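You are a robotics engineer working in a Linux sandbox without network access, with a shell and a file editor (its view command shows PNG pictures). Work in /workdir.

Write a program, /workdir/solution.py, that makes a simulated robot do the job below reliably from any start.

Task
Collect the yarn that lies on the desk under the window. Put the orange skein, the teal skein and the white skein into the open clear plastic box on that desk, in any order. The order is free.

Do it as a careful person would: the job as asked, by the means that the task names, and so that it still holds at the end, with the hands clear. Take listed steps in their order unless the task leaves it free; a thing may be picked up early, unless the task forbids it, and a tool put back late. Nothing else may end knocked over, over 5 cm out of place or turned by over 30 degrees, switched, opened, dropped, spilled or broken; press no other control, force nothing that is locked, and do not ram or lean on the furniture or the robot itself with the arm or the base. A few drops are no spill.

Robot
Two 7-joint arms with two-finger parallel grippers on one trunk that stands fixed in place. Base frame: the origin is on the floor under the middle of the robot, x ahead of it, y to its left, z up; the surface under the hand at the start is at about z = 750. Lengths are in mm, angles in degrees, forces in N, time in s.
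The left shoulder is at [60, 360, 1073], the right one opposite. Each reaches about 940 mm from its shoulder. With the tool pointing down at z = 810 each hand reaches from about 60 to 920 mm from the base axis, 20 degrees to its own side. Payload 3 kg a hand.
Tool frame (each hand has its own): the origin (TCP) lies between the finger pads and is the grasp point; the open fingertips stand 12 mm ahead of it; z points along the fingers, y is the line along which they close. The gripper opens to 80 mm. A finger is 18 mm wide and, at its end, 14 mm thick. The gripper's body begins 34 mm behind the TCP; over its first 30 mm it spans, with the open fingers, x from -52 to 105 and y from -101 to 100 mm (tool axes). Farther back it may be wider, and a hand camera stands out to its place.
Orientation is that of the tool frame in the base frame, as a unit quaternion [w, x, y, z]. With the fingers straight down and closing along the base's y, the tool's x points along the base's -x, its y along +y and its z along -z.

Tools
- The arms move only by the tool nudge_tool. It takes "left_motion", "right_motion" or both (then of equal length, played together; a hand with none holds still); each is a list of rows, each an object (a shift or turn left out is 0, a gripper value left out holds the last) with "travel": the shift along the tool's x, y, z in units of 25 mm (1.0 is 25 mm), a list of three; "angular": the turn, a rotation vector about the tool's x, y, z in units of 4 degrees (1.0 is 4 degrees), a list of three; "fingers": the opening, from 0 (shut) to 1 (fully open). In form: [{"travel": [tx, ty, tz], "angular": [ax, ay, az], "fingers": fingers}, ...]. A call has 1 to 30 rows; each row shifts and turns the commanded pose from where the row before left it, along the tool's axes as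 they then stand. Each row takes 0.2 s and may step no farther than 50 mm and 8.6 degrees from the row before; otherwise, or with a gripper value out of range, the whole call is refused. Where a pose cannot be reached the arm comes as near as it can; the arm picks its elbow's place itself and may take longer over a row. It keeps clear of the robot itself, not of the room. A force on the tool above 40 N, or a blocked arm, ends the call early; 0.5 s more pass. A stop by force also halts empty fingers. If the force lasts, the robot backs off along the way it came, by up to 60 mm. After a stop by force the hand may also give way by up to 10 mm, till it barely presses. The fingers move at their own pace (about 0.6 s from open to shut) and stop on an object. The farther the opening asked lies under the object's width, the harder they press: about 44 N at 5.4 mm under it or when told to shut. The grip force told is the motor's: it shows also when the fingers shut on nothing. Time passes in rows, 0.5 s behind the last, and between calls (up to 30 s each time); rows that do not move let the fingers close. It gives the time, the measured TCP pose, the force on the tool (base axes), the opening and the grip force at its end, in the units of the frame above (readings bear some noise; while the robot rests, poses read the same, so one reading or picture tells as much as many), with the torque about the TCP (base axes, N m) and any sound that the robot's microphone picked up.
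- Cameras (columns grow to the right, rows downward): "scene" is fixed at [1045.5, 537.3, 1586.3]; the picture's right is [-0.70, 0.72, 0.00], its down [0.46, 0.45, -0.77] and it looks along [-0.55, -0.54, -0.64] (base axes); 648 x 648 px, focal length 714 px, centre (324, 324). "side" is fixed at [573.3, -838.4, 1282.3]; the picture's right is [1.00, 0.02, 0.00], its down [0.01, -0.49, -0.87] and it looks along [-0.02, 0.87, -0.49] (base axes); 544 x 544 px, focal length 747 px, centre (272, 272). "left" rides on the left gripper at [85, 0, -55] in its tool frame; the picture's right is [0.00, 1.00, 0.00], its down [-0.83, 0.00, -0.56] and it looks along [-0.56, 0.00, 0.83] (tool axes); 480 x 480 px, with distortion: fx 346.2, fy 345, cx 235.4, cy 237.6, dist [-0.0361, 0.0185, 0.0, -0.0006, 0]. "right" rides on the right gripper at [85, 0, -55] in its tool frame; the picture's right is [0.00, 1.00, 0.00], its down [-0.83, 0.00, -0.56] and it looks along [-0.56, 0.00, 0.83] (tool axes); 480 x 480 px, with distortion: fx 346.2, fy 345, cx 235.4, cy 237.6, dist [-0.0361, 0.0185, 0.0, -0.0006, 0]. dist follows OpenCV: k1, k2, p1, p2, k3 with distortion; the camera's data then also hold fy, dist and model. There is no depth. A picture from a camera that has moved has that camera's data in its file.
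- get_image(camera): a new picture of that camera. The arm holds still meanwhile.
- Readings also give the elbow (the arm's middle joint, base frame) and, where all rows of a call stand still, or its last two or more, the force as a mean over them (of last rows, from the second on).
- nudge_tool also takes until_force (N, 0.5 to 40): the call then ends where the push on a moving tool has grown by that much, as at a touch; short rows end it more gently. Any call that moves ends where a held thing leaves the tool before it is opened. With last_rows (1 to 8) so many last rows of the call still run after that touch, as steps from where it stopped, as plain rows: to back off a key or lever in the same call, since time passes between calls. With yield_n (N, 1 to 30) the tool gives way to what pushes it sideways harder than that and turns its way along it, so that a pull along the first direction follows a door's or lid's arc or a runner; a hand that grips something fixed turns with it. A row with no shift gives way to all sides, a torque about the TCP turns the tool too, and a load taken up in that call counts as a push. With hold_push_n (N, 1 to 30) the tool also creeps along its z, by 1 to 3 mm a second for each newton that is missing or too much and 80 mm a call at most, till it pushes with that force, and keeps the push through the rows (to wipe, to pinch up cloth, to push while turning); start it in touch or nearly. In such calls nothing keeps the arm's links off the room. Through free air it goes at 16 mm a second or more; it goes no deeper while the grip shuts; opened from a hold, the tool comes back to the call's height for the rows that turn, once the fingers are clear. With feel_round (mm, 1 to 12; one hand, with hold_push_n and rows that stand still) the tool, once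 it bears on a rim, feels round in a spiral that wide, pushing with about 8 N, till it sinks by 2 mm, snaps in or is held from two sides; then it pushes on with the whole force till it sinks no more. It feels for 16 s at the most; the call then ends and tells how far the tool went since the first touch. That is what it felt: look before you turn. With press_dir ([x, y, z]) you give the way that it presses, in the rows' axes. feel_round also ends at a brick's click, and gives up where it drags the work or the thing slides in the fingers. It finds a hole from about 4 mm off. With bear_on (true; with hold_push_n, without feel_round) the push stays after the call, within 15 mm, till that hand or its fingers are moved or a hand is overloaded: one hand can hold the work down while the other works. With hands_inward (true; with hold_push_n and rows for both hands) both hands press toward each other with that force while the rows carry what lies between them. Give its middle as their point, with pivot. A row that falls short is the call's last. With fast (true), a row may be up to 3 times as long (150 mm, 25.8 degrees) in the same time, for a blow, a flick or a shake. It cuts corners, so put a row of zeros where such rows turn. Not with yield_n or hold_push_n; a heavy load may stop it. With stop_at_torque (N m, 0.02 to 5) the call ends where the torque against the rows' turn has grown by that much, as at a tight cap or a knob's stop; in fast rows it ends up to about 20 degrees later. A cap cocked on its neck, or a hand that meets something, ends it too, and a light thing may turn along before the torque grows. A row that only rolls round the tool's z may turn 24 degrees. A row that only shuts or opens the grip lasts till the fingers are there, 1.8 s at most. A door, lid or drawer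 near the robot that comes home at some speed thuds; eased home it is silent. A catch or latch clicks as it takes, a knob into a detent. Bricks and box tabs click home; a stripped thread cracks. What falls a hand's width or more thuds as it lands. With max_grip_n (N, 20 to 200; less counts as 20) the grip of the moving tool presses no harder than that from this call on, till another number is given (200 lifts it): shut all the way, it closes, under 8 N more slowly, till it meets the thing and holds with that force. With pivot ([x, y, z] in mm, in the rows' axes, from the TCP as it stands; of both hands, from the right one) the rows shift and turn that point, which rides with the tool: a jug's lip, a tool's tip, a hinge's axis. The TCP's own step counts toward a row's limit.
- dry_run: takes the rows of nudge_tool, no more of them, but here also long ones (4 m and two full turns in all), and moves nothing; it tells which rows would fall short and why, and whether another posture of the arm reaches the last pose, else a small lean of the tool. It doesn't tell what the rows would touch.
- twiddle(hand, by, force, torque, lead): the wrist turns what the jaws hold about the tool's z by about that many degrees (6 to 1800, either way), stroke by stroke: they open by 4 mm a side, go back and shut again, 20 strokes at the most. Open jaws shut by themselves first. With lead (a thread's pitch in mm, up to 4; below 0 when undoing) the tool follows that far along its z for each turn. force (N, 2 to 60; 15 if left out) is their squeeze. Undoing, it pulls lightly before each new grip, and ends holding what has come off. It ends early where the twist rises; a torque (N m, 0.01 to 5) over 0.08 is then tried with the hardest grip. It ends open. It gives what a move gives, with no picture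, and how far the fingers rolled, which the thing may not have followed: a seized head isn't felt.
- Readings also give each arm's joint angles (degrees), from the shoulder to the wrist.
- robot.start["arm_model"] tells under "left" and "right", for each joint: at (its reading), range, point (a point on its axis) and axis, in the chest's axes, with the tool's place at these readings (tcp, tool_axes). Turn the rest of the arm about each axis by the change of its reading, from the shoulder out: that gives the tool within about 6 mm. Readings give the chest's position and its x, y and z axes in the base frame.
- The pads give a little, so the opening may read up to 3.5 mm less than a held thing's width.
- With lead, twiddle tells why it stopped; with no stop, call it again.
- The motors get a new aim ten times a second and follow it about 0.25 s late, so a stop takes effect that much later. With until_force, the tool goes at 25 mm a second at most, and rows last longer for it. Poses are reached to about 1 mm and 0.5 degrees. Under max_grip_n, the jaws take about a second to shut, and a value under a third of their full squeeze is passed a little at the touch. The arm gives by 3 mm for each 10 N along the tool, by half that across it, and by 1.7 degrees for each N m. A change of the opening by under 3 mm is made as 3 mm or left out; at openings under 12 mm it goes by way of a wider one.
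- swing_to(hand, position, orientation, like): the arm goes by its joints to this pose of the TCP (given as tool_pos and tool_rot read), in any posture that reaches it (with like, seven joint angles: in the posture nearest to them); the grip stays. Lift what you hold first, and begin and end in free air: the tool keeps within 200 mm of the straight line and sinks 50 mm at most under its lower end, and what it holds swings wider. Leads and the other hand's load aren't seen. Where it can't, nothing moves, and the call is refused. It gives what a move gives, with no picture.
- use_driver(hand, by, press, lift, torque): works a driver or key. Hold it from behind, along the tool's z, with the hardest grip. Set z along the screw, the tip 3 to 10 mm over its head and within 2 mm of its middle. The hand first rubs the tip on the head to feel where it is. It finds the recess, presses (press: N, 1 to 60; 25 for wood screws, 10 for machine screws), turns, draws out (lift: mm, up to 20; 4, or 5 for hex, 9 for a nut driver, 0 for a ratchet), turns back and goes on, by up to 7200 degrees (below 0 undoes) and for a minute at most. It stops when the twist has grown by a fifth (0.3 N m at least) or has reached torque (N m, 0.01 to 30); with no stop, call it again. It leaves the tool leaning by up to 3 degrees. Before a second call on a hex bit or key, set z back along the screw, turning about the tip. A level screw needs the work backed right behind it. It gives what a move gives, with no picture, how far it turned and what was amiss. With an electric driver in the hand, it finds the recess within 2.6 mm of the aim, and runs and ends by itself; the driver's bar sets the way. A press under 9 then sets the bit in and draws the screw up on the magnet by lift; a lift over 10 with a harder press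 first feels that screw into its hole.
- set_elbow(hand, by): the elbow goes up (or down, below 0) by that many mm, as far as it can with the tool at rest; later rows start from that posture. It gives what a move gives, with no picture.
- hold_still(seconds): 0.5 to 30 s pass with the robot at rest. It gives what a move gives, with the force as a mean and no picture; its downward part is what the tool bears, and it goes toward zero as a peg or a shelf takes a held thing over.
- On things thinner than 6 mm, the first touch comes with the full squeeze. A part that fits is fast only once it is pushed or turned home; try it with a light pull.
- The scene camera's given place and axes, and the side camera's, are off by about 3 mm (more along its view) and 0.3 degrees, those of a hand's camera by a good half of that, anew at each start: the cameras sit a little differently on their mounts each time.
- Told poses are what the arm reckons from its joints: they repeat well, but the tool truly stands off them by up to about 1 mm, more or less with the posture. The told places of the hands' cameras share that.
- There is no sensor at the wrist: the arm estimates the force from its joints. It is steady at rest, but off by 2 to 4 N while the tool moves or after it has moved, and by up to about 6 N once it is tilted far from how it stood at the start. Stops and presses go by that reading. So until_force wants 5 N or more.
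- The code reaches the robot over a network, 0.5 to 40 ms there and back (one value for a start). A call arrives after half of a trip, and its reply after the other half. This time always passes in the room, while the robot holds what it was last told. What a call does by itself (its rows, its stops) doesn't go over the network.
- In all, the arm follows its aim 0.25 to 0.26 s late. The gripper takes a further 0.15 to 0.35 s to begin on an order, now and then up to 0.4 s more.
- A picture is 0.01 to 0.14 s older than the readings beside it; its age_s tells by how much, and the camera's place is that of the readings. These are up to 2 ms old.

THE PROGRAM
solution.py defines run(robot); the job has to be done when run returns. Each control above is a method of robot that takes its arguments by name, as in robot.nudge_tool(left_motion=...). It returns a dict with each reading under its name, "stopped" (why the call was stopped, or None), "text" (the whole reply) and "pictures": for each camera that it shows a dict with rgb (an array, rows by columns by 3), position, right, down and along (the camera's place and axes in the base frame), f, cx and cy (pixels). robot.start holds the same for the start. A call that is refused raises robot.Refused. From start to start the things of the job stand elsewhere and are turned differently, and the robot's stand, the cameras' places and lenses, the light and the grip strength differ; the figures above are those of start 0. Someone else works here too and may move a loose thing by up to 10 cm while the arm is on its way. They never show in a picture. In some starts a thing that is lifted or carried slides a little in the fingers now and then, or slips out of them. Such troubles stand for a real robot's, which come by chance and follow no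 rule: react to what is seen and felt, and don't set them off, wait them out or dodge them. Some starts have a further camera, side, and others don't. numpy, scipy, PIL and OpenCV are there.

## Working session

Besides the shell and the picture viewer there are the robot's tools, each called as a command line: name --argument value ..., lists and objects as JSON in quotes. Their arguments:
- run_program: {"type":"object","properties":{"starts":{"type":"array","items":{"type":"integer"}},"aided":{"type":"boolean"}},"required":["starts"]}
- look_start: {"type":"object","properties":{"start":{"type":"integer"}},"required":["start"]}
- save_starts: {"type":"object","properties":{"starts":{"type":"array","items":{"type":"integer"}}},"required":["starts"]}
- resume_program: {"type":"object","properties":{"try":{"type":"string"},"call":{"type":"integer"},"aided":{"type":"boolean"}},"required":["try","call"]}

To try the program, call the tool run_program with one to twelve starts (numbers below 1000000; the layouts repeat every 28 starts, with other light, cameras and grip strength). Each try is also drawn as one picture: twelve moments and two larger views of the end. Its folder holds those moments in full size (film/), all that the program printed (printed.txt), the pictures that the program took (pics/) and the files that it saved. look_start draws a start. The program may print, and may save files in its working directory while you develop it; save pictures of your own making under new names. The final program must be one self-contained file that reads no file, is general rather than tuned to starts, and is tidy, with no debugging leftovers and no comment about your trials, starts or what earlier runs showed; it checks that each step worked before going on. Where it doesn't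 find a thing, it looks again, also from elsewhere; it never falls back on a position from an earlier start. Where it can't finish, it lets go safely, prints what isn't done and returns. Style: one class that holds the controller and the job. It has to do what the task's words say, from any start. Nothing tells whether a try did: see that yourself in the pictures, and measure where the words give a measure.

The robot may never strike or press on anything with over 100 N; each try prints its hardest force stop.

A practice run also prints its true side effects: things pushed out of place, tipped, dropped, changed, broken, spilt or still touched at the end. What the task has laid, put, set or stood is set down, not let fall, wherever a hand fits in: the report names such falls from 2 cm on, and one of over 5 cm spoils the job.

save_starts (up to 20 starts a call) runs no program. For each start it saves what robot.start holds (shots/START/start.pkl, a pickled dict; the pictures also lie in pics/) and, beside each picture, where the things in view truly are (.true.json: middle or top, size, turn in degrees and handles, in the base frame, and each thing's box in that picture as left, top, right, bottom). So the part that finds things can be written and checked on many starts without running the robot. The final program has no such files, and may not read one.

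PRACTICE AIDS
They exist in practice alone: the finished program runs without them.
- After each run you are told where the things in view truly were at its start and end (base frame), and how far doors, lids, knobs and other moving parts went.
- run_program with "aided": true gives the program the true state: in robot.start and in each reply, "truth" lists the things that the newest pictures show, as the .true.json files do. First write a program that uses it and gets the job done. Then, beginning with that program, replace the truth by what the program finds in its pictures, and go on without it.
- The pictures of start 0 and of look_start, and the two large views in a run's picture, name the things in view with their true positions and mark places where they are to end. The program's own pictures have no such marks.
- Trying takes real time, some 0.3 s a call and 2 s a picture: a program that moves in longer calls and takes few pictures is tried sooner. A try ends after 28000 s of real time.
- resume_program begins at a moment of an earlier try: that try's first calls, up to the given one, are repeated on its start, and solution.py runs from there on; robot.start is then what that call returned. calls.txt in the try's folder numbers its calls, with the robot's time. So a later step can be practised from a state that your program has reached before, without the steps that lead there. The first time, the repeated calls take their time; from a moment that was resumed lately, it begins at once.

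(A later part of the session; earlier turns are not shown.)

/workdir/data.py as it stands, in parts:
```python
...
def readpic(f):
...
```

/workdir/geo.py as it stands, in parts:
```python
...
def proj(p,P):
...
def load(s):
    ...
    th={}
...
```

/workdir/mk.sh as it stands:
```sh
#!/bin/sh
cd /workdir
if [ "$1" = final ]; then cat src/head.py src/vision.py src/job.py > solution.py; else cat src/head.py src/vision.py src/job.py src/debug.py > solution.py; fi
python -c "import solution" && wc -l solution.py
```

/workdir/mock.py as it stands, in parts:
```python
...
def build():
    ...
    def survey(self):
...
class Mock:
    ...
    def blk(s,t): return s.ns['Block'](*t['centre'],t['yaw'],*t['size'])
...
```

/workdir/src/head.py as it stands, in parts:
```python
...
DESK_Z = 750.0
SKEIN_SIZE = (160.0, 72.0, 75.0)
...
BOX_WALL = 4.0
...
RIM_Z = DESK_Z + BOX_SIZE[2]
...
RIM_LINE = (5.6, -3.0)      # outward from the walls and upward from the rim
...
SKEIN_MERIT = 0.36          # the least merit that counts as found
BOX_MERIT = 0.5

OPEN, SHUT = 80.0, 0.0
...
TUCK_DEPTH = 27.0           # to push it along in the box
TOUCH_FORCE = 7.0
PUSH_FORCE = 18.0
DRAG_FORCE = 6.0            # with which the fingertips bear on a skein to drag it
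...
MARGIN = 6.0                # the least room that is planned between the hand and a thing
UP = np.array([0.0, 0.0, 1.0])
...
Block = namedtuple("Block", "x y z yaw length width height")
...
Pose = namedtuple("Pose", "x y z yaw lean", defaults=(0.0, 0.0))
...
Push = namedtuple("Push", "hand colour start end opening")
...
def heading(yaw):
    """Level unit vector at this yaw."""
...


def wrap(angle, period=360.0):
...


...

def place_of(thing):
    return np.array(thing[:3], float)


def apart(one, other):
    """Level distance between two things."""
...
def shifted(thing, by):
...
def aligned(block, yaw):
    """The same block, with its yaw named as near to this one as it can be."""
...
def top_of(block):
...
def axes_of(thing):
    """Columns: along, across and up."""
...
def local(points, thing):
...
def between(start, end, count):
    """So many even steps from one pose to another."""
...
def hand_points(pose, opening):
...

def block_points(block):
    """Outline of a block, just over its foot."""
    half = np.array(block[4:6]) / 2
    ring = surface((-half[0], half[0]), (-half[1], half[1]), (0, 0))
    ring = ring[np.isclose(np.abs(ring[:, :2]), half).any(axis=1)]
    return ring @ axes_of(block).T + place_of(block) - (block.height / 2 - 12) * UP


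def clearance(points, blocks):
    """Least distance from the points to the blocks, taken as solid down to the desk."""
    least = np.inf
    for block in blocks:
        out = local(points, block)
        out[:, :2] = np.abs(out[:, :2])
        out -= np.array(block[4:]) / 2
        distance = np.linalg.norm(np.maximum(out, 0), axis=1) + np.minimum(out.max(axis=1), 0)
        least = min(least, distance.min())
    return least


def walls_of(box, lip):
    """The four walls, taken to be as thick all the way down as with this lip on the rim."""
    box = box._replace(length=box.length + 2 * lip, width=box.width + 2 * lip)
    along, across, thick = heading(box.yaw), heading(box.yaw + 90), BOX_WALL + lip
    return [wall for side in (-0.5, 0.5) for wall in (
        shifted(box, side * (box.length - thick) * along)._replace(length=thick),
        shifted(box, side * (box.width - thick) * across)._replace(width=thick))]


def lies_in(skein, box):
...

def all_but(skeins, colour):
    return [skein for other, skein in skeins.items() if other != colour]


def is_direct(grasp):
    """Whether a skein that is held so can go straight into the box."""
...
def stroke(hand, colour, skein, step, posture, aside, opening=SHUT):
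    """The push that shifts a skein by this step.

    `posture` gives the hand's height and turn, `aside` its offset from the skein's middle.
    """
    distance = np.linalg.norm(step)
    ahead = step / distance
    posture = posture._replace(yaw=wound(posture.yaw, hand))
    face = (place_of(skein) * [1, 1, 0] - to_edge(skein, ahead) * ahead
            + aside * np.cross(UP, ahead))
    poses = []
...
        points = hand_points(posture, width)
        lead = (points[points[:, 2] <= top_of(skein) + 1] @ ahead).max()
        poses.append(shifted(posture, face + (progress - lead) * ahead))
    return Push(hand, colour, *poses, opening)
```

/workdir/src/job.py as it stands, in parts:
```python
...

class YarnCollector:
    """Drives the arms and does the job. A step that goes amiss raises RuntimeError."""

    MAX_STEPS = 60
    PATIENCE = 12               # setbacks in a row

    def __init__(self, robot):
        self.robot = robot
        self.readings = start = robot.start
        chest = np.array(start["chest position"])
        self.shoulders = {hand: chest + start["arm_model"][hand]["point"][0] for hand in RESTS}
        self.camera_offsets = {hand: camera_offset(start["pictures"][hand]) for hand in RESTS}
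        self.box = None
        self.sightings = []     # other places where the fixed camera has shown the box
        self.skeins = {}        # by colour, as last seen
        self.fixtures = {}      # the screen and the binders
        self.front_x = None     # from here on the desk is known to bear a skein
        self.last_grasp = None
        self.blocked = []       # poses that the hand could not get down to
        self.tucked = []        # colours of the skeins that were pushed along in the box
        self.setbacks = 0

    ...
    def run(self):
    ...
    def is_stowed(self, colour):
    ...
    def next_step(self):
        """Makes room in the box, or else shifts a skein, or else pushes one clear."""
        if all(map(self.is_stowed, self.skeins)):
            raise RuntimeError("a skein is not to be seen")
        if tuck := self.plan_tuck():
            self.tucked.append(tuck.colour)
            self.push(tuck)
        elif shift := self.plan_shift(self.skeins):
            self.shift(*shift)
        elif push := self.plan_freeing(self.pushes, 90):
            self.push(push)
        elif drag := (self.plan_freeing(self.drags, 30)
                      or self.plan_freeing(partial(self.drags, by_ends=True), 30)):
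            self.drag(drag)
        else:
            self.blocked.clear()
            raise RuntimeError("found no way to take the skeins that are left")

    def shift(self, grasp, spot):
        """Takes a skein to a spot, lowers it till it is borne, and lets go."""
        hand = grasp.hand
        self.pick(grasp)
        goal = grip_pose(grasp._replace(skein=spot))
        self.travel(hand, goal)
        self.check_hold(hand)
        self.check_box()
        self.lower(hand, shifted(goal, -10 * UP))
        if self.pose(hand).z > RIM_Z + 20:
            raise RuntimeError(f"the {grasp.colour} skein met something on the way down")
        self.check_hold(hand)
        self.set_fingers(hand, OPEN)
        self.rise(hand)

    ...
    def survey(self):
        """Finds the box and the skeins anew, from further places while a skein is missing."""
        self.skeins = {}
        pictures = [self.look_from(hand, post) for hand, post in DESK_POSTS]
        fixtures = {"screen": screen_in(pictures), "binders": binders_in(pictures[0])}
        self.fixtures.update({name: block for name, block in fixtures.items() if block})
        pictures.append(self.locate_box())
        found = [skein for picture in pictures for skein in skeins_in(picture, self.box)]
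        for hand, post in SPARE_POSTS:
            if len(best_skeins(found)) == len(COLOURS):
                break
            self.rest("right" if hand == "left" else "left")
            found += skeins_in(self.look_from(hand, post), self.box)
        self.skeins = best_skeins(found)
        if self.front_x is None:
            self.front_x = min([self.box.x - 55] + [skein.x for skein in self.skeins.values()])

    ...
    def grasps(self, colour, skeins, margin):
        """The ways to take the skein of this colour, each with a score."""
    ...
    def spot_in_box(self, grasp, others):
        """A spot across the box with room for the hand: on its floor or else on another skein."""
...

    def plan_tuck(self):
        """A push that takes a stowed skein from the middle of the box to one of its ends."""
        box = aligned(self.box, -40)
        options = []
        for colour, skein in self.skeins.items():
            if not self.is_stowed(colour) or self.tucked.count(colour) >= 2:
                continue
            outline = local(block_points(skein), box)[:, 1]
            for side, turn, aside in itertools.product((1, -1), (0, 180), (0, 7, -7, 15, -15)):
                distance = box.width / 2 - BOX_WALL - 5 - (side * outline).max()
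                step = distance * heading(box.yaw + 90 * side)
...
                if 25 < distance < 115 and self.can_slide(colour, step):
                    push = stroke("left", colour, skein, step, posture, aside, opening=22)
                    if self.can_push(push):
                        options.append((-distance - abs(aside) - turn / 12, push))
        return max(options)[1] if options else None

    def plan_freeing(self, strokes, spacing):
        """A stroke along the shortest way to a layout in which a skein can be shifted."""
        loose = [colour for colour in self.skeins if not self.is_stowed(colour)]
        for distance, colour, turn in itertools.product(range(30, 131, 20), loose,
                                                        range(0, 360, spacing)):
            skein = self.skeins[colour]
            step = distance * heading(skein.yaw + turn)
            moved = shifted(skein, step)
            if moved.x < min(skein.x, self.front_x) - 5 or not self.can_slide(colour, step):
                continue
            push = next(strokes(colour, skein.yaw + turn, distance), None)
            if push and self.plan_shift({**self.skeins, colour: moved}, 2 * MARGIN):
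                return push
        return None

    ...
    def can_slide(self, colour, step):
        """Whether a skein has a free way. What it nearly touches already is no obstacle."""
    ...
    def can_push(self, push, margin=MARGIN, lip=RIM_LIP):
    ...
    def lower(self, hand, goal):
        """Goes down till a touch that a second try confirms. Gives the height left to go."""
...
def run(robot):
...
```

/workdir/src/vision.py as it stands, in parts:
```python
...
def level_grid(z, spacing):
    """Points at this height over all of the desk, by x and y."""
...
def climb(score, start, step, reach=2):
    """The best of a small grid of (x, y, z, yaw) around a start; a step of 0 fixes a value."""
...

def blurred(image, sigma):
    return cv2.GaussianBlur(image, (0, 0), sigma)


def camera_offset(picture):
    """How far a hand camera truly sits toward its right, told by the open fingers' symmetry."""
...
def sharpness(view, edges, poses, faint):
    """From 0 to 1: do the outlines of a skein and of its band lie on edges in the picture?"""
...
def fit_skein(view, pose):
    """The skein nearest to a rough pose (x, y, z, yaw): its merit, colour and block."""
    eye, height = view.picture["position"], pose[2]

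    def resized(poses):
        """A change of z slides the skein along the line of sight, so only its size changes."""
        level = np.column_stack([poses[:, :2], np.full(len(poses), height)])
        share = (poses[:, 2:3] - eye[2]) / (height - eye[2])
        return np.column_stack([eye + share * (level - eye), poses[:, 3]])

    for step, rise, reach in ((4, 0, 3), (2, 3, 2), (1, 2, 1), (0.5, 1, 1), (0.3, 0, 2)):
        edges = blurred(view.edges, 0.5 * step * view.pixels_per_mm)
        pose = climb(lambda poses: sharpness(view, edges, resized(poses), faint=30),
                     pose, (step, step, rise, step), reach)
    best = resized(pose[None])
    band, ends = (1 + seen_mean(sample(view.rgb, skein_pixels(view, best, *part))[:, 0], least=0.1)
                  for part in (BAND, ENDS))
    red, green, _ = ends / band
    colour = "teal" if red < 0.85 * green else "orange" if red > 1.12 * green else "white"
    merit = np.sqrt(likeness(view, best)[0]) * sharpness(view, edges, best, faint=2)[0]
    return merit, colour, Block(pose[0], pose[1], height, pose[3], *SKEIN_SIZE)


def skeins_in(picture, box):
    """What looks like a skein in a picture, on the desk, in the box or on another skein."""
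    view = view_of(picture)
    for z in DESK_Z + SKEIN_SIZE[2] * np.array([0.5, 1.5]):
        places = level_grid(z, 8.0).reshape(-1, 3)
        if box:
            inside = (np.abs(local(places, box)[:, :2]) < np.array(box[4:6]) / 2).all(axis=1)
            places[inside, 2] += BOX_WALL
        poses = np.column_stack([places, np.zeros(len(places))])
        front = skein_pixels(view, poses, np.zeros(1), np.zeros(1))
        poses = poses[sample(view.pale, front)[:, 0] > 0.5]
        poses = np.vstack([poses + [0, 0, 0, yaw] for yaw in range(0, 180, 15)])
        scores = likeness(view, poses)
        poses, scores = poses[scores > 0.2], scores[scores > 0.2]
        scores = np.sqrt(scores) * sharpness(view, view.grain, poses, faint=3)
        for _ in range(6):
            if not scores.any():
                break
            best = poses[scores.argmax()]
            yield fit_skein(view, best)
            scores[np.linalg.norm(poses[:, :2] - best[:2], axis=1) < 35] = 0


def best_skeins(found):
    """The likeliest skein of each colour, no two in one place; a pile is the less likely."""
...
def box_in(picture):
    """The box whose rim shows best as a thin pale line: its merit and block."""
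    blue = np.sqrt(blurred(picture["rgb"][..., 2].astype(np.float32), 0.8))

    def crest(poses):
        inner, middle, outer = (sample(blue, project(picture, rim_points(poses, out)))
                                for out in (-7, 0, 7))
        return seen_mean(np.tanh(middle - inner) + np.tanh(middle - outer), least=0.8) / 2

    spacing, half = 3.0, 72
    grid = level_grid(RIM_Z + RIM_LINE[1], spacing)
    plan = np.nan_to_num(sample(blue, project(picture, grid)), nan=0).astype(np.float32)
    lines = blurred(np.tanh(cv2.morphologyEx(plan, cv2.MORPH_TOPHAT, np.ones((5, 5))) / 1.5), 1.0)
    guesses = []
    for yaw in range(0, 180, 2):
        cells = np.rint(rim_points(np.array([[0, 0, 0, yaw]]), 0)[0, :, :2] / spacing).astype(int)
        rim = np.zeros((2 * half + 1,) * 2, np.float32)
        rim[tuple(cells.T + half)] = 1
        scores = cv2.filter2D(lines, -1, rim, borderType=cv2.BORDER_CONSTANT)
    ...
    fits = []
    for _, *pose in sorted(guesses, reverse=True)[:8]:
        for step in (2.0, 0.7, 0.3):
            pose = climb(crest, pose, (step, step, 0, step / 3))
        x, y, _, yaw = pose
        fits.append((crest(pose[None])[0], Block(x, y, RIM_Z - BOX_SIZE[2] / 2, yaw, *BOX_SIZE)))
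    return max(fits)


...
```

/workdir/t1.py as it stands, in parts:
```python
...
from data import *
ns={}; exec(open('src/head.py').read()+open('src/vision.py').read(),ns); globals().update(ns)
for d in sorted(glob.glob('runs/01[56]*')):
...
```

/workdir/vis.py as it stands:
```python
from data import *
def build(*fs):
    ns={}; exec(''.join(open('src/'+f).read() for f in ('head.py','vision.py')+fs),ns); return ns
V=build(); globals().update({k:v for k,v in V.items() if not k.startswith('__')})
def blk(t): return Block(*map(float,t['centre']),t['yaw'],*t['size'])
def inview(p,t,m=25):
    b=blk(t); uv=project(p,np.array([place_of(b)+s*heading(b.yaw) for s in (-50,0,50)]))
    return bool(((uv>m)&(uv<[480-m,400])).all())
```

```bash
cd /workdir && cp -r src src_v1 && python - <<'EOF'
def sub(path, old, new):
    s=open(path).read(); assert s.count(old)==1,(path,old,s.count(old)); open(path,'w').write(s.replace(old,new))
V='src/vision.py'
sub(V,'''def blurred(image, sigma):
''','''def resized(picture, poses, height):
    """Poses slid along the line of sight from this height to their z: only their size changes."""
    eye = picture["position"]
    level = np.column_stack([poses[:, :2], np.full(len(poses), height)])
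    share = (poses[:, 2:3] - eye[2]) / (height - eye[2])
    return np.column_stack([eye + share * (level - eye), poses[:, 3]])


def blurred(image, sigma):
''')
sub(V,'''    eye, height = view.picture["position"], pose[2]

    def resized(poses):
        """A change of z slides the skein along the line of sight, so only its size changes."""
        level = np.column_stack([poses[:, :2], np.full(len(poses), height)])
        share = (poses[:, 2:3] - eye[2]) / (height - eye[2])
        return np.column_stack([eye + share * (level - eye), poses[:, 3]])

''','''    picture, height = view.picture, pose[2]
''')
sub(V,'''        pose = climb(lambda poses: sharpness(view, edges, resized(poses), faint=30),
''','''        pose = climb(lambda poses: sharpness(view, edges, resized(picture, poses, height), 30),
''')
sub(V,'best = resized(pose[None])','best = resized(picture, pose[None], height)')
sub(V,'''
    def crest(poses):
        inner,''','''    height = RIM_Z + RIM_LINE[1]

    def crest(poses):
        poses = resized(picture, poses, height)
        inner,''')
sub(V,'grid = level_grid(RIM_Z + RIM_LINE[1], spacing)','grid = level_grid(height, spacing)')
sub(V,'''    for _, *pose in sorted(guesses, reverse=True)[:8]:
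        for step in (2.0, 0.7, 0.3):
            pose = climb(crest, pose, (step, step, 0, step / 3))
''','''    for _ in range(6):
        _, *pose = max(guesses)
        guesses = [guess for guess in guesses if abs(wrap(guess[-1] - pose[-1], 180)) > 3]
        for step in (2.0, 1.0, 0.3):
            pose = climb(crest, pose, (step, step, 2 * step, step / 3))
''')
EOF
cat > evb.py <<'EOF'
"""box fit on run pictures, with extra camera errors"""
import sys,re,time,pickle
from vis import *
from scipy.spatial.transform import Rotation as R
from multiprocessing import Pool
TR={113:(642,297,168),119:(670,340,0),120:(670,340,0),125:(670,290,0),127:(670,340,0),128:(635,294,89),131:(647,262,8),132:(670,290,0)}
def pics():
    out=[]
    for n,t in TR.items():
        d=f'runs/024_start{n}'; fs=[f for f in sorted(glob.glob(d+'/pics/*.png')) if '/000_' not in f]
        ls=[l for l in open(d+'/log.txt') if re.match(r'\d+ pic ',l)]; off=camera_offset(readpic(d+'/pics/000_left.png')); k=0
        for f,l in zip(fs,ls):
            if 'locate_box' in l or 'check_box' in l:
                if n==113 and int(l.split()[0])>130: continue
                k+=1
                if k>16: break
                p=readpic2(f)
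                if 'locate_box' in l: p['position']=p['position']+off*p['right']
                out.append((p,t,'hand' if 'locate_box' in l else 'scene'))
    return out
def readpic2(f):
    p=json.load(open(f[:-4]+'.json'))
    for k in ('position','right','down','along','dist'):
        if k in p: p[k]=np.array(p[k],float)
    p['rgb']=cv2.imread(f)[:,:,::-1].copy(); p['file']=f; return p
def work(a):
    i,(p,t,k),dz=a; p=dict(p); rng=np.random.default_rng(i)
    if dz:
        p['position']=p['position']+dz*p['along']+rng.normal(0,1,3); Q=R.from_rotvec(rng.normal(0,.15,3),degrees=True)
        for x in ('right','down','along'): p[x]=Q.apply(p[x])
    t0=time.time(); m,b=box_in(p); return k,dz,m,b.x-t[0],b.y-t[1],wrap(b.yaw-t[2],180),time.time()-t0,p['file']
if __name__=='__main__':
    P=pics(); jobs=[(i,x,dz) for i,x in enumerate(P) for dz in ((0,-6,6) if x[2]=='hand' else (0,))]
    rs=Pool(2).map(work,jobs)
    for key in sorted({r[:2] for r in rs}):
        g=[r for r in rs if r[:2]==key]; a=np.array([r[2:7] for r in g]); ok=(abs(a[:,1:3])<(8 if key[0]=='hand' else 15)).all(1)&(abs(a[:,3])<3)
        print(key,len(a),'ok',ok.sum(),'merit',np.round(np.percentile(a[ok,0],[0,5,50]),2),'max err',np.round(abs(a[ok,1:4]).max(0),1),'t',a[:,4].mean().round(2))
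        for r in sorted([r for r,o in zip(g,ok) if not o],key=lambda r:-r[2])[:4]: print('   BAD',np.round(r[2:6],2),r[-1])
        for r in sorted([r for r,o in zip(g,ok) if o],key=lambda r:r[2])[:2]: print('   low',np.round(r[2:6],2),r[-1])
EOF
export OMP_NUM_THREADS=1; time python evb.py
```

```text
('hand', -6) 69 ok 66 merit [0.77 0.85 0.93] max err [6.7 5.7 1.1] t 0.57
   BAD [ 0.97 -5.3  -9.7  -0.23] runs/024_start119/pics/165_left.png
   BAD [ 0.97 -5.   -8.    0.23] runs/024_start119/pics/203_left.png
   BAD [ 0.96 -9.   -8.7  -0.43] runs/024_start119/pics/148_left.png
   low [ 0.77 -3.4  -1.6   0.87] runs/024_start113/pics/018_left.png
   low [0.83 0.6  2.   0.2 ] runs/024_start127/pics/011_left.png
('hand', 0) 69 ok 69 merit [0.77 0.85 0.93] max err [5.  6.3 1.1] t 0.58
   low [ 0.77 -1.4   3.    0.67] runs/024_start113/pics/018_left.png
   low [ 0.83 -0.3  -1.    0.1 ] runs/024_start127/pics/011_left.png
('hand', 6) 69 ok 66 merit [0.77 0.85 0.93] max err [5. 6. 1.] t 0.58
   BAD [ 0.97 -4.   -9.   -0.23] runs/024_start119/pics/165_left.png
   BAD [ 0.97 -3.3  -8.    0.2 ] runs/024_start119/pics/203_left.png
   BAD [ 0.96 -7.   -8.3  -0.43] runs/024_start119/pics/148_left.png
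   low [ 0.77 -3.4   2.7   0.8 ] runs/024_start113/pics/018_left.png
   low [0.83 0.3  1.3  0.2 ] runs/024_start127/pics/011_left.png
('scene', 0) 49 ok 36 merit [0.47 0.52 0.77] max err [ 6.4 10.3  1.2] t 0.58
   BAD [   0.42 -103.   -161.     -4.43] runs/024_start131/pics/261_scene.png
   BAD [   0.39 -106.   -161.     -4.9 ] runs/024_start131/pics/224_scene.png
   BAD [   0.35 -102.3  -166.4    -5.  ] runs/024_start131/pics/200_scene.png
   BAD [  0.32 -50.6    2.     1.2 ] runs/024_start132/pics/211_scene.png
   low [ 0.47 -1.3   2.   -1.23] runs/024_start125/pics/130_scene.png
   low [0.51 3.3  0.7  0.23] runs/024_start125/pics/036_scene.png
real	1m17.478s
user	2m28.344s
sys	0m0.404s
```

```bash
cd /workdir && cat > sd.py <<'EOF'
"""height left at each set-down"""
import sys,re,glob
for d in sorted(sum((glob.glob(a) for a in sys.argv[1:]),[])):
    try: L=open(d+'/log.txt').read().split('\n')
    except: continue
    out=[]; cur=None
    for l in L:
        m=re.match(r'>> shift \(\((\w+),(\w+),B\((.*?)\),(-?\d+),(-?\d+)\),B\((.*?)\)',l)
        if m: cur=(m[1][0]+m[4],float(m[6].split(',')[2])+6.5+abs(int(m[5]))/2); zs=[]
        m=re.match(r'\d+ t=\S+ shift/lower/move \w+ \[.*?(\d+)\].*stopped',l)
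        if m: zs.append(round(int(m[1])-cur[1]))
        if re.match(r'\d+ t=\S+ shift/set_fingers',l): out.append(f'{cur[0]}{zs}')
    print(d[5:],' '.join(out))
EOF
python sd.py 'runs/01[6-9]*' 'runs/02*'
```

```text
016_start10 
016_start6 
017_start9 
018_start9 
019_start9 
020_start30 r0[26, 26] l0[40, 40] l0[34, 34] l0[6]
020_start31 r0[6] l0[6] r40[6] l0[6] l40[4]
020_start32 l0[6] r0[6] l0[6] r0[6] l0[6]
020_start33 l0[6] l0[6] l0[6]
020_start39 l0[4] r0[4] l0[6] l0[4]
020_start46 l0[4] r0[4] l0[4] l0[6]
021_start30 l20[0] l0[2] l0[0]
021_start33 l-15[0] r0[0] l0[0] l0[32, 32]
022_start39 
022_start46 
023_start46 
024_start113 l0[2] l0[0] l0[76, 76]
024_start119 l0[0] l0[0] r0[0] l0[0]
024_start120 l0[0] l0[2] l0[0]
024_start125 l-15[0] l40[0] r0[0] l0[34, 34]
024_start127 l-15[0] l0[0] r0[0] l0[32, 30]
024_start128 l0[0] r0[0] l0[0] r0[34, 34] l0[0]
024_start131 l-15[0] r40[72, 70] l0[0] l20[0]
024_start132 l40[24, 24] r0[0] l0[0] l0[0]
```

```bash
cd /workdir && grep -E '^>> survey' runs/024_start119/log.txt | sed -e 's/ fix .*//' | cut -c1-170; export OMP_NUM_THREADS=1; python - <<'EOF'
from evb import *
for i,x in enumerate(pics()):
    if x[2]=='hand' and ('119' in x[0]['file'].split('/')[1] or '113' in x[0]['file'].split('/')[1]):
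        r=work((i,x,0)); print(np.round(r[2:6],2),r[-1][14:],x[0]['position'].round())
for n in TR: print(n,[round(camera_offset(readpic(f'runs/024_start{n}/pics/000_{h}.png')),1) for h in ('left','right')])
EOF
```

```text
>> survey box B(666.7,340.6,830,180.0) {teal:B(668.5,-44.0,788,-3.0), orange:B(707.0,62.0,788,0.0), white:B(676.5,-202.8,788,159.0)}
>> survey box B(667.0,340.3,830,179.9) {teal:B(668.3,-44.0,788,-3.5), orange:B(680.2,376.5,792,0.3), white:B(674.5,-197.7,788,160.0)}
>> survey box B(666.7,340.7,830,180.0) {orange:B(680.5,446.7,792,-0.8), teal:B(668.5,-44.0,788,-3.5), white:B(676.5,-202.5,788,158.7)}
>> survey box B(667.1,340.3,830,0.0) {orange:B(680.5,446.8,792,-0.5), teal:B(680.0,305.8,792,0.3), white:B(674.0,-198.0,788,159.8)}
>> survey box B(666.0,334.7,830,-0.2) {orange:B(680.0,440.7,792,-1.1), teal:B(632.0,247.5,792,163.0), white:B(674.2,-197.7,788,159.5)}
>> survey box B(665.3,334.0,830,180.0) {orange:B(680.0,440.7,792,-0.5), teal:B(632.3,247.3,792,163.0), white:B(676.3,-203.0,788,158.5)}
>> survey box B(666.1,334.3,830,179.9) {orange:B(680.0,441.0,792,-1.0), teal:B(632.5,247.7,792,163.0), white:B(666.5,-141.5,788,-0.5)}
>> survey box B(666.6,341.7,830,-0.1) {teal:B(633.0,254.7,792,163.2), orange:B(680.0,449.7,792,-0.3), white:B(678.2,352.0,792,0.0)}
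[ 0.85 -2.7   0.    0.57] 113/pics/011_left.png [ 395.  312. 1294.]
[ 0.9  -1.   -0.3   0.67] 113/pics/015_left.png [ 484.  299. 1214.]
[ 0.77 -1.4   3.    0.67] 113/pics/018_left.png [ 396.  463. 1296.]
[ 0.9  -1.    0.    0.67] 113/pics/022_left.png [ 485.  301. 1215.]
[ 0.91 -1.3   5.7   1.  ] 113/pics/076_left.png [ 461.  323. 1214.]
[ 0.88 -1.7   6.3   1.  ] 113/pics/100_left.png [ 446.  345. 1215.]
[ 0.87 -2.4   5.3   1.1 ] 113/pics/104_left.png [ 382.  325. 1294.]
[ 0.92 -1.3   5.    1.13] 113/pics/107_left.png [ 470.  318. 1215.]
[ 0.92 -1.    5.3   1.1 ] 113/pics/124_left.png [ 465.  310. 1215.]
[ 0.86 -5.    0.3   0.  ] 119/pics/011_left.png [ 395.  309. 1294.]
[ 0.95 -3.7   0.3   0.1 ] 119/pics/015_left.png [ 511.  339. 1216.]
[ 0.95 -3.7   0.    0.  ] 119/pics/056_left.png [ 511.  339. 1214.]
[ 0.95 -3.6   0.3   0.1 ] 119/pics/084_left.png [ 511.  339. 1214.]
[ 0.95 -3.3   0.3   0.1 ] 119/pics/124_left.png [ 513.  340. 1215.]
[ 0.97 -4.3  -6.   -0.23] 119/pics/148_left.png [ 512.  339. 1214.]
[ 0.97 -4.7  -6.3  -0.2 ] 119/pics/165_left.png [ 496.  348. 1215.]
[ 0.97 -4.   -6.    0.  ] 119/pics/203_left.png [ 511.  333. 1216.]
[ 0.97 -3.4   1.6  -0.1 ] 119/pics/240_left.png [ 511.  333. 1216.]
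113 [np.float64(0.7), np.float64(-0.9)]
119 [np.float64(-1.9), np.float64(-0.7)]
120 [np.float64(-1.0), np.float64(1.3)]
125 [np.float64(-2.5), np.float64(0.4)]
127 [np.float64(1.5), np.float64(0.7)]
128 [np.float64(2.2), np.float64(0.7)]
131 [np.float64(0.4), np.float64(0.4)]
132 [np.float64(1.0), np.float64(-1.3)]
```

```bash
cd /workdir && awk '/^>> push/{c++} c==2' runs/024_start119/log.txt | head -22 | grep -v -E 'cand|pic |survey/' | cut -c1-150;  awk '/^>> shift/{c++} c==5' runs/024_start119/log.txt | head -32 | grep -v -E 'cand|pic |survey/' | cut -c1-150 | sed -n '1p;14,30p'; ls runs/024_start119/pics | tail -22 | grep png | tr '\n' ' '
```

```text
>> push ((left,teal,(680.0,372.8,802.0,0.0,0.0),(680.0,307.7,802.0,0.0,0.0),22))
101 t=210.3 push/approach/rest/travel/move right [440, -400, 1220] F=[2, 1, 1] w=80.0/0.1 
102 t=212.4 push/approach/travel/move left [680, 374, 1000] F=[-1, 1, -1] w=80.0/0.0 
103 t=213.9 push/set_fingers left [680, 374, 1000] F=[-1, 1, -1] w=0.0/32.0 
   box 0.77 B(670.7,339.3,830,0.2)
105 t=221.0 push/lower/move left [680, 373, 895] F=[0, 0, 0] w=0.0/31.8 
106 t=226.9 push/lower/move left [681, 373, 801] F=[-1, -2, 0] w=0.0/31.5 
107 t=228.2 push/set_fingers left [681, 373, 801] F=[-1, -1, 1] w=22.0/0.1 
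108 t=232.7 push/move left [681, 309, 803] F=[1, 2, 1] w=21.9/0.1 
109 t=233.4 push/move left [681, 313, 803] F=[2, 0, 1] w=22.0/0.0 
110 t=234.8 push/rise/move left [680, 313, 909] F=[0, 0, -1] w=22.0/0.1 
111 t=236.1 push/rise/move left [681, 313, 999] F=[0, 0, 0] w=22.0/0.0 
113 t=239.3 free_hands/set_fingers left [681, 313, 1000] F=[1, 0, 1] w=80.0/0.0 
   box 0.94 B(666.0,334.7,830,-0.2)
>> shift ((left,white,B(666.5,-141.5,788,-0.5),0,0),B(680.1,349.3,792,-0.1))
187 t=396.8 shift/travel/move left [679, 349, 1064] F=[1, 0, -1] w=39.2/38.8 
   box 0.68 B(669.4,332.4,830,-0.1)
189 t=403.8 shift/lower/move left [680, 349, 959] F=[2, 0, -1] w=39.2/38.6 
190 t=410.3 shift/lower/move left [680, 349, 855] F=[1, -1, 0] w=39.2/38.7 
191 t=414.5 shift/lower/move left [680, 348, 798] F=[1, 0, -1] w=39.2/38.3 stopped in row 18 (left hand): the force on the tool changed by as much as 
192 t=415.8 shift/set_fingers left [680, 348, 799] F=[0, 0, 1] w=79.9/0.0 
193 t=417.1 shift/rise/move left [680, 348, 909] F=[0, 1, 0] w=80.0/0.1 
194 t=418.5 shift/rise/move left [679, 348, 1000] F=[0, 1, 0] w=80.0/0.1 
   box 0.96 B(666.6,341.7,830,-0.1)
175_right.png 184_scene.png 196_right.png 199_left.png 203_left.png 207_left.png 213_left.png 222_scene.png 233_right.png 237_left.png 240_left.png 
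```

```bash
cd /workdir && python - <<'EOF'
def sub(path, old, new):
    s=open(path).read(); assert s.count(old)==1,(path,old,s.count(old)); open(path,'w').write(s.replace(old,new))
V,J,H='src/vision.py','src/job.py','src/head.py'
sub(H,'BOX_MERIT = 0.5','BOX_MERIT = 0.6')
sub(H,'''TOUCH_FORCE = 7.0
''','''MAX_SAG = 45.0              # a skein that has slid in the fingers touches down so much sooner
TOUCH_FORCE = 7.0
''')
sub(H,'''def all_but(skeins, colour):
''','''def is_piled(skein):
    return skein.z > DESK_Z + skein.height


def covers(upper, lower):
    return is_piled(upper) and not is_piled(lower) and apart(upper, lower) < 90


def all_but(skeins, colour):
''')
sub(J,'''        self.tucked = []        # colours of the skeins that were pushed along in the box
''','''        self.tidied = []        # a colour for each time that a skein was moved within the box
''')
sub(J,'''            self.tucked.append(tuck.colour)
            self.push(tuck)
''','''            self.tidied.append(tuck.colour)
            self.push(tuck)
        elif shift := self.plan_restow():
            self.tidied.append(shift[0].colour)
            self.shift(*shift)
''')
sub(J,'''        self.lower(hand, shifted(goal, -10 * UP))
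        if self.pose(hand).z > RIM_Z + 20:
            raise RuntimeError(f"the {grasp.colour} skein met something on the way down")
''','''        self.lower(hand, shifted(goal, -10 * UP))
        if self.pose(hand).z > goal.z + MAX_SAG:
            raise RuntimeError(f"met something on the way down with the {grasp.colour} skein")
''')
sub(J,'''        self.skeins = {}
        pictures =''','''        pictures =''')
sub(J,'''        self.skeins = best_skeins(found)
''','''        seen = best_skeins(found)
        covered = {colour: skein for colour, skein in self.skeins.items()
                   if self.is_stowed(colour) and any(covers(top, skein) for top in seen.values())}
        self.skeins = covered | seen
''')
sub(J,'''    def plan_tuck(self):
''','''    def in_the_way(self):
        """The skeins that lie about the middle of the box's floor and are not given up yet."""
        return {colour: skein for colour, skein in self.skeins.items()
                if self.is_stowed(colour) and not is_piled(skein) and self.tidied.count(colour) < 4
                and abs(local(place_of(skein), self.box)[1]) < 75}

    def plan_tuck(self):
''')
sub(J,'''        for colour, skein in self.skeins.items():
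            if not self.is_stowed(colour) or self.tucked.count(colour) >= 2:
                continue
            outline''','''        for colour, skein in self.in_the_way().items():
            outline''')
sub(J,'''    def plan_freeing(self, strokes, spacing):
''','''    def plan_restow(self):
        """A grasp and a better spot for a stowed skein that cannot be pushed out of the way."""
        for colour in self.in_the_way():
            for _, grasp in sorted(self.grasps(colour, self.skeins, MARGIN), reverse=True):
                spot = self.spot_in_box(grasp, all_but(self.skeins, colour))
                if is_direct(grasp) and not is_piled(spot):
                    return grasp, spot
        return None

    def plan_freeing(self, strokes, spacing):
''')
EOF
cat > mock2.py <<'EOF'
"""a stowed skein is displaced inside the box before its tuck"""
from mock import *
def one2(n,seed):
    ns=build(); m=Mock(n,ns); Y=ns['YarnCollector']; ev=m.ev; Y.PATIENCE=1; rng=np.random.default_rng(seed); st=dict(k=0,at=1+seed%2,txt='')
    push,shift=Y.push,Y.shift
    def P(self,p):
        if p.opening:
            st['k']+=1
            if st['k']==st['at']:
                t=m.sk[ns['COLOURS'].index(p.colour)]
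                for _ in range(500):
                    b=ns['shifted'](m.blk(t),rng.uniform(50,100)*ns['heading'](rng.uniform(0,360))); b=b._replace(yaw=b.yaw+rng.uniform(-25,25))
                    if ns['lies_in'](b,self.box) and ns['clearance'](ns['block_points'](b),ns['walls_of'](self.box,0)+[m.blk(o) for o in m.sk if o is not t])>2:
                        t['centre']=list(b[:3]); t['yaw']=b.yaw; ev.append('!%s/%d'%(ns['local'](ns['place_of'](b),ns['aligned'](self.box,-40))[:2].round().astype(int),ns['wrap'](b.yaw-self.box.yaw,180))); return
        ev.append('.' if p.opening else 'PUSH'); push(self,p)
    def S(self,g,s):
        ev.append(('RESTOW' if self.is_stowed(g.colour) else g.hand[0].upper())+g.colour[0]+('^' if s.z>830 else '')); shift(self,g,s)
    Y.push=P; Y.shift=S; o=io.StringIO()
    with contextlib.redirect_stdout(o): Y(m).run()
    return f"{n} {seed} {' '.join(ev)} {'' if 'All' in o.getvalue() else 'FAIL '+o.getvalue()}"
if __name__=='__main__':
    from multiprocessing import Pool
    R=Pool(2).starmap(one2,[([0,1,7,8,16,19,23][s%7],s) for s in range(int(sys.argv[1]))])
    print(len(R),'restow',sum('RESTOW' in r for r in R),'stack',sum('^' in r for r in R),'fail',sum('FAIL' in r for r in R))
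    for r in R:
        if 'FAIL' in r or '^' in r or r.count('RESTOW')>1: print(r)
EOF
export OMP_NUM_THREADS=1; time python mock2.py 140
```

```text
140 restow 51 stack 53 fail 9
16 4 Lw ![ 23 -62]/23 Rt Lt^ Ro Lo^ FAIL Setback: met something on the way down with the orange skein
Not seen in the box: orange.

23 6 Lw ![-34  95]/-6 Lt RESTOWt RESTOWt RESTOWt RESTOWt Lo^ 
1 8 Lo ![-20 -38]/20 . Lt RESTOWt RESTOWt RESTOWt RESTOWt Lw^ 
8 10 Lw ![ 16 -44]/16 . Lt RESTOWt RESTOWt RESTOWt RESTOWt Lo^ 
19 12 Lt ![-14  87]/-13 Ro Lo RESTOWo RESTOWo RESTOWo RESTOWo PUSH Lw^ 
1 15 Lo . Lt ![-27 -67]/-17 Lw^ 
8 17 Lw . Lt ![13 16]/5 Lo^ 
16 18 Lw ![23 88]/3 Rt Lt RESTOWt RESTOWt RESTOWt RESTOWt Ro Lo^ 
0 21 Lt . Rw Lw ![-26 -72]/24 Ro Lo^ 
1 22 Lo ![-14 -38]/-23 . Lt RESTOWt RESTOWt RESTOWt RESTOWt Lw^ 
7 30 Lw ![ 30 -43]/18 . Lt RESTOWt RESTOWt RESTOWt RESTOWt Ro Lo^ 
8 31 Lw . Lt ![ 2 19]/-9 Lo^ 
7 37 Lw . Lt ![-5 15]/0 Ro Lo^ 
19 40 Lt ![-27 -41]/22 . Ro Lo RESTOWo RESTOWo RESTOWo RESTOWo PUSH Lw^ 
23 41 Lw . Lt ![-22  20]/-12 Lo^ 
0 42 Lt ![ 28 -52]/-18 . Rw Lw RESTOWw RESTOWw RESTOWw RESTOWw Ro Lo^ 
1 43 Lo . Lt ![-10  24]/-3 Lw^ 
7 44 Lw ![11 91]/-4 Lt RESTOWt RESTOWt RESTOWt RESTOWt Ro Lo^ 
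16 53 Lw . Rt Lt ![ 6 18]/9 Ro Lo^ 
23 55 Lw . Lt ![-31  25]/5 Lo^ 
1 57 Lo . Lt ![26 31]/0 Lw^ 
16 60 Lw ![ 27 -43]/-14 . Rt Lt RESTOWt RESTOWt RESTOWt RESTOWt Ro Lo^ 
19 61 Lt . Ro Lo ![14 25]/3 PUSH Lw^ 
23 62 Lw ![ 20 -45]/14 . Lt RESTOWt RESTOWt RESTOWt RESTOWt Lo^ 
8 66 Lw ![-20 -55]/-21 Lt^ Lo^ FAIL Setback: met something on the way down with the orange skein
Not seen in the box: orange.

16 67 Lw . Rt Lt ![-37  14]/0 Ro Lo^ 
23 76 Lw ![92 26]/-13 Lt^ Lo^ FAIL Setback: met something on the way down with the orange skein
Not seen in the box: orange.

0 77 Lt . Rw Lw ![-10  27]/-5 Ro Lo^ 
1 78 Lo ![-29  89]/4 Lt RESTOWt RESTOWt RESTOWt RESTOWt Lw^ 
7 79 Lw . Lt ![-16 -78]/21 Ro Lo^ 
16 81 Lw . Rt Lt ![-29  24]/-11 Ro Lo^ 
19 82 Lt ![  8 -40]/-18 . Ro Lo RESTOWo RESTOWo RESTOWo RESTOWo PUSH Lw^ 
0 84 Lt ![-23 -58]/21 Rw Lw^ Ro Lo^ FAIL Setback: met something on the way down with the orange skein
Not seen in the box: orange.

1 85 Lo . Lt ![-7 27]/-1 Lw^ 
7 86 Lw ![ 16 -60]/18 Lt^ Ro Lo^ FAIL Setback: met something on the way down with the orange skein
Not seen in the box: orange.

0 91 Lt . Rw Lw ![-29  14]/14 Ro Lo^ 
0 98 Lt ![-33  76]/-3 Rw Lw RESTOWw RESTOWw RESTOWw RESTOWw Ro Lo^ 
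7 100 Lw ![91 33]/0 Lt^ Ro Lo^ FAIL Setback: met something on the way down with the orange skein
Not seen in the box: orange.

8 101 Lw . Lt ![-33  33]/0 Lo^ 
16 102 Lw ![-26  82]/-7 Rt Lt RESTOWt RESTOWt RESTOWt RESTOWt Ro Lo^ 
0 105 Lt . Rw Lw ![-32  16]/6 Ro Lo^ 
7 107 Lw . Lt ![ 0 19]/3 Ro Lo^ 
8 108 Lw ![-19  84]/-13 Lt RESTOWt RESTOWt RESTOWt RESTOWt Lo^ 
23 111 Lw . Lt ![38 18]/0 Lo^ 
0 112 Lt ![ 16 -64]/-19 Rw Lw^ Ro Lo^ FAIL Setback: met something on the way down with the orange skein
Not seen in the box: orange.

1 113 Lo . Lt ![-17  22]/-6 Lw^ 
8 122 Lw ![-78  22]/-7 Lt^ Lo^ FAIL Setback: met something on the way down with the orange skein
Not seen in the box: orange.

19 124 Lt ![ 22 -54]/23 Ro Lo^ PUSH Lw^ FAIL Setback: met something on the way down with the white skein
Not seen in the box: white.

1 127 Lo . Lt ![16 18]/-10 Lw^ 
7 128 Lw ![-15 -51]/-19 . Lt RESTOWt RESTOWt RESTOWt RESTOWt Ro Lo^ 
8 129 Lw . Lt ![-21 -74]/21 Lo^ 
19 131 Lt . Ro Lo ![-25 -69]/14 PUSH Lw^ 
0 133 Lt . Rw Lw ![-21 -78]/20 Ro Lo^ 
real	2m47.335s
user	5m20.445s
sys	0m2.761s
```

```bash
cd /workdir && export OMP_NUM_THREADS=1; python - <<'EOF'
from mock import *
ns=build(); m=Mock(23,ns); Y=ns['YarnCollector']; J=Y(m); J.survey(); globals().update({k:v for k,v in ns.items() if k[0]!='_' and k not in('run',)})
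box=aligned(J.box,-40); print(box)
def at(x,y,t): return Block(*(place_of(box)*[1,1,0]+axes_of(box)@[x,y,791]),box.yaw+t,*SKEIN_SIZE)
J.skeins['white']=at(-34,95,-6); J.skeins['teal']=at(14,-35,0)
for turn in (0,180):
  for aside in (0,7,-7):
    step=69*heading(box.yaw-90); p=stroke('left','teal',J.skeins['teal'],step,Pose(0,0,top_of(J.skeins['teal'])-27,box.yaw+turn),aside,22)
    print(turn,aside,J.can_slide('teal',step),J.can_push(p),local(place_of(p.start),box).round(),[round(clearance(hand_points(q,o),[J.skeins['white']]),1) for q,o in [(p.start,0)]+[(q,22) for q in between(p.start,p.end,4)]],[round(clearance(hand_points(q,o),walls_of(box,8)),1) for q,o in [(p.start,0),(p.end,22)]])
EOF
```

```text
Block(x=637.0, y=433.0, z=830.0, yaw=-5.0, length=248.0, width=298.0, height=160.0)
0 0 True False [ 14.  32. -28.] [np.float64(-3.3), np.float64(1.9), np.float64(9.0), np.float64(9.0), np.float64(9.0)] [np.float64(12.0), np.float64(11.0)]
0 7 True False [ 21.  32. -28.] [np.float64(-4.0), np.float64(1.2), np.float64(9.0), np.float64(9.0), np.float64(9.0)] [np.float64(12.0), np.float64(11.0)]
0 -7 True False [  7.  32. -28.] [np.float64(-2.5), np.float64(2.7), np.float64(9.0), np.float64(9.0), np.float64(9.0)] [np.float64(12.0), np.float64(11.0)]
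180 0 True False [ 14.  32. -28.] [np.float64(-3.3), np.float64(1.9), np.float64(9.0), np.float64(9.0), np.float64(9.0)] [np.float64(-3.0), np.float64(-3.0)]
180 7 True False [ 21.  32. -28.] [np.float64(-4.0), np.float64(1.2), np.float64(9.0), np.float64(9.0), np.float64(9.0)] [np.float64(-2.0), np.float64(-2.0)]
180 -7 True False [  7.  32. -28.] [np.float64(-2.5), np.float64(2.7), np.float64(9.0), np.float64(9.0), np.float64(9.0)] [np.float64(4.0), np.float64(4.0)]
```

```bash
cd /workdir && python - <<'EOF'
def sub(path, old, new):
    s=open(path).read(); assert s.count(old)==1,(path,old,s.count(old)); open(path,'w').write(s.replace(old,new))
V,J,H='src/vision.py','src/job.py','src/head.py'
s=open(J).read(); a=s.index('    def in_the_way(self):'); b=s.index('    def plan_freeing(')
open(J,'w').write(s[:a]+'''    def in_the_way(self):
        """The skeins that take up the middle of the box's floor and are not given up yet."""
        return {colour: skein for colour, skein in self.skeins.items()
                if self.is_stowed(colour) and not is_piled(skein) and self.tidied.count(colour) < 4
                and np.abs(local(block_points(skein), self.box)[:, 1]).min() < 45}

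    def plan_tuck(self):
        """A push that takes a stowed skein to the nearer end of the box and sets it straight."""
        box = aligned(self.box, -40)
        options = []
        for colour, skein in self.in_the_way().items():
            across, skew = local(place_of(skein), box)[1], wrap(skein.yaw - box.yaw, 180)
            distance = (box.width - skein.width) / 2 - BOX_WALL - 5 - abs(across)
            step = distance * heading(box.yaw + np.copysign(90, across))
            goal = block_points(shifted(skein, step)._replace(yaw=box.yaw))
            if abs(skew) > 35 or clearance(goal, all_but(self.skeins, colour)) < MARGIN:
                continue
            righting = np.clip(35 * skew / distance, -35, 35)
            for turn, off in itertools.product((0, 180), (0, 7, -7, 15, -15)):
                posture = Pose(0, 0, top_of(skein) - TUCK_DEPTH, box.yaw + turn)
                push = stroke("left", colour, skein, step, posture, righting + off, opening=22)
                if self.can_push(push):
                    options.append((-distance - abs(off) - turn / 12, push))
        return max(options)[1] if options else None

    def plan_restow(self):
        """A grasp and a better spot for a stowed skein that cannot be pushed out of the way."""
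        for colour, skein in self.in_the_way().items():
            for _, grasp in sorted(self.grasps(colour, self.skeins, MARGIN), reverse=True):
                spot = self.spot_in_box(grasp, all_but(self.skeins, colour))
                if is_direct(grasp) and not is_piled(spot):
                    if apart(spot, skein) > 10:
                        return grasp, spot
                    break
        return None

'''+s[b:])
sub(H,'''    poses = []
    for width, progress in ((SHUT, -3.0 if posture.lean else -7.0), (opening, distance)):
        points = hand_points(posture, width)
        lead = (points[points[:, 2] <= top_of(skein) + 1] @ ahead).max()
        poses.append(shifted(posture, face + (progress - lead) * ahead))
    return Push(hand, colour, *poses, opening)
''','''
    def touching(width):
        points = hand_points(posture, width)
        lead = (points[points[:, 2] <= top_of(skein) + 1] @ ahead).max()
        return shifted(posture, face - lead * ahead)

    gap = 3.0 if posture.lean else 7.0
    start = shifted(touching(SHUT), -gap * ahead)
    while not posture.lean and clearance(hand_points(start, SHUT), [skein]) < gap - 1:
        start = shifted(start, -ahead)
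    return Push(hand, colour, start, shifted(touching(opening), step), opening)
''')
sub(H,'''    distance = np.linalg.norm(step)
    ahead = step / distance
''','''    ahead = step / np.linalg.norm(step)
''')
sub('mock2.py',"if ns['lies_in'](b,self.box) and","if (abs(ns['local'](ns['block_points'](b),self.box)[:,:2])<[118,143]).all() and")
sub('mock2.py',"""        ev.append('.' if p.opening else 'PUSH'); push(self,p)
""","""        ev.append('.' if p.opening else 'PUSH')
        if not p.opening: return push(self,p)
        t=m.sk[ns['COLOURS'].index(p.colour)]; l=ns['local'](np.array(t['centre']),self.box); l[1]=np.copysign(103,l[1]); t['centre']=list(ns['place_of'](self.box)+ns['axes_of'](self.box)@l); t['yaw']=self.box.yaw
""")
EOF
export OMP_NUM_THREADS=1; time python mock2.py 210 | awk 'NR<=45'
```

```text
210 restow 50 stack 28 fail 1
23 6 Lw ![-34  95]/-6 Lt Lo^ 
23 13 Lw . Lt ![-15  15]/8 Lo^ 
8 17 Lw . Lt ![13 16]/5 Lo^ 
16 18 Lw ![23 88]/3 Rt Lt Ro Lo^ 
23 27 Lw . Lt ![26 14]/-10 Lo^ 
7 37 Lw . Lt ![-5 15]/0 Ro Lo^ 
1 43 Lo . Lt ![-10  24]/-3 Lw^ 
7 44 Lw ![11 91]/-4 Lt Ro Lo^ 
16 67 Lw . Rt Lt ![-37  14]/0 Ro Lo^ 
1 78 Lo ![-29  89]/4 Lt Lw^ 
23 83 Lw . Lt ![-27  16]/-12 Lo^ 
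1 85 Lo . Lt ![-7 27]/-1 Lw^ 
0 105 Lt . Rw Lw ![-32  16]/6 Ro Lo^ 
7 107 Lw . Lt ![ 0 19]/3 Ro Lo^ 
23 111 Lw . Lt ![38 18]/0 Lo^ 
1 113 Lo . Lt ![-17  22]/-6 Lw^ 
8 115 Lw . Lt ![-27  14]/-5 Lo^ 
1 141 Lo . Lt ![-18  26]/1 Lw^ 
16 151 Lw . Rt Lt ![14 16]/-9 Ro Lo^ 
1 155 Lo . Lt ![29 17]/-4 Lw^ 
19 159 Lt . Ro Lo ![-4 15]/1 PUSH Lw^ 
23 160 Lw ![-26 -44]/-18 Lt^ Lo^ FAIL Setback: met something on the way down with the orange skein
Not seen in the box: orange.

16 179 Lw . Rt Lt ![-14  13]/10 Ro Lo^ 
23 181 Lw . Lt ![25 19]/3 Lo^ 
0 182 Lt ![-7 90]/-1 Rw Lw Ro Lo^ 
19 187 Lt . Ro Lo ![-15  20]/0 PUSH Lw^ 
16 193 Lw . Rt Lt ![-10  16]/2 Ro Lo^ 
0 203 Lt . Rw Lw ![13 17]/-3 Ro Lo^ 
real	3m54.396s
user	7m33.218s
sys	0m3.765s
```

```bash
cd /workdir && python - <<'EOF'
def sub(path, old, new):
    s=open(path).read(); assert s.count(old)==1,(path,old,s.count(old)); open(path,'w').write(s.replace(old,new))
V,J,H='src/vision.py','src/job.py','src/head.py'
sub(J,'''            for turn, off in itertools.product((0, 180), (0, 7, -7, 15, -15)):
                posture = Pose(0, 0, top_of(skein) - TUCK_DEPTH, box.yaw + turn)
                push = stroke("left", colour, skein, step, posture, righting + off, opening=22)
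                if self.can_push(push):
                    options.append((-distance - abs(off) - turn / 12, push))
''','''            asides = np.arange(min(righting, 0) - 15, max(righting, 0) + 16, 5)
            for turn, aside in itertools.product((0, 180), asides):
                posture = Pose(0, 0, top_of(skein) - TUCK_DEPTH, box.yaw + turn)
                push = stroke("left", colour, skein, step, posture, aside, opening=22)
                if self.can_push(push):
                    options.append((-distance - abs(aside - righting) - turn / 12, push))
''')
sub(J,'''            for _, grasp in sorted(self.grasps(colour, self.skeins, MARGIN), reverse=True):
                spot = self.spot_in_box(grasp, all_but(self.skeins, colour))
                if is_direct(grasp) and not is_piled(spot):
                    if apart(spot, skein) > 10:
                        return grasp, spot
                    break
''','''            _, grasp = max(self.grasps(colour, self.skeins, MARGIN), default=(0, None))
            if grasp and is_direct(grasp):
                spot = self.spot_in_box(grasp, all_but(self.skeins, colour))
                if not is_piled(spot) and apart(spot, skein) > 10:
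                    return grasp, spot
''')
EOF
cat > src/extra.py <<'EOF'

# test hook: lay a skein badly in the box
_sib=YarnCollector.spot_in_box; _st=dict(k=0)
def _bad(self,grasp,others):
    spot=_sib(self,grasp,others); box=aligned(self.box,-40)
    mode=int(abs(self.robot.start['left_tool_pos'][0])*10)%3
    n=sum(lies_in(o,box) for o in others)
    def at(x,y,t): return shifted(spot._replace(x=box.x,y=box.y,yaw=box.yaw+t),axes_of(box)@[x,y,0])
    if not _st['k'] and n==(1 if mode==2 else 0):
        _st['k']=1; print('hook mode',mode)
        return [at(20,3,-18),at(14,27,20),at(25,16,0)][mode]
    return spot
YarnCollector.spot_in_box=_bad
EOF
./mk.sh && cat src/extra.py >> solution.py && python - <<'EOF'
import pickle
for n in (8,23,26,36,7,35,1,29,21,22):
    d=pickle.load(open(f'/workdir/shots/{n}/start.pkl','rb')); print(n,int(abs(d['left_tool_pos'][0])*10)%3,end='; ')
EOF
```

```text
1107 solution.py
8 0; 23 1; 26 0; 36 0; 7 0; 35 0; 1 2; 29 2; 21 2; 22 2; 
```

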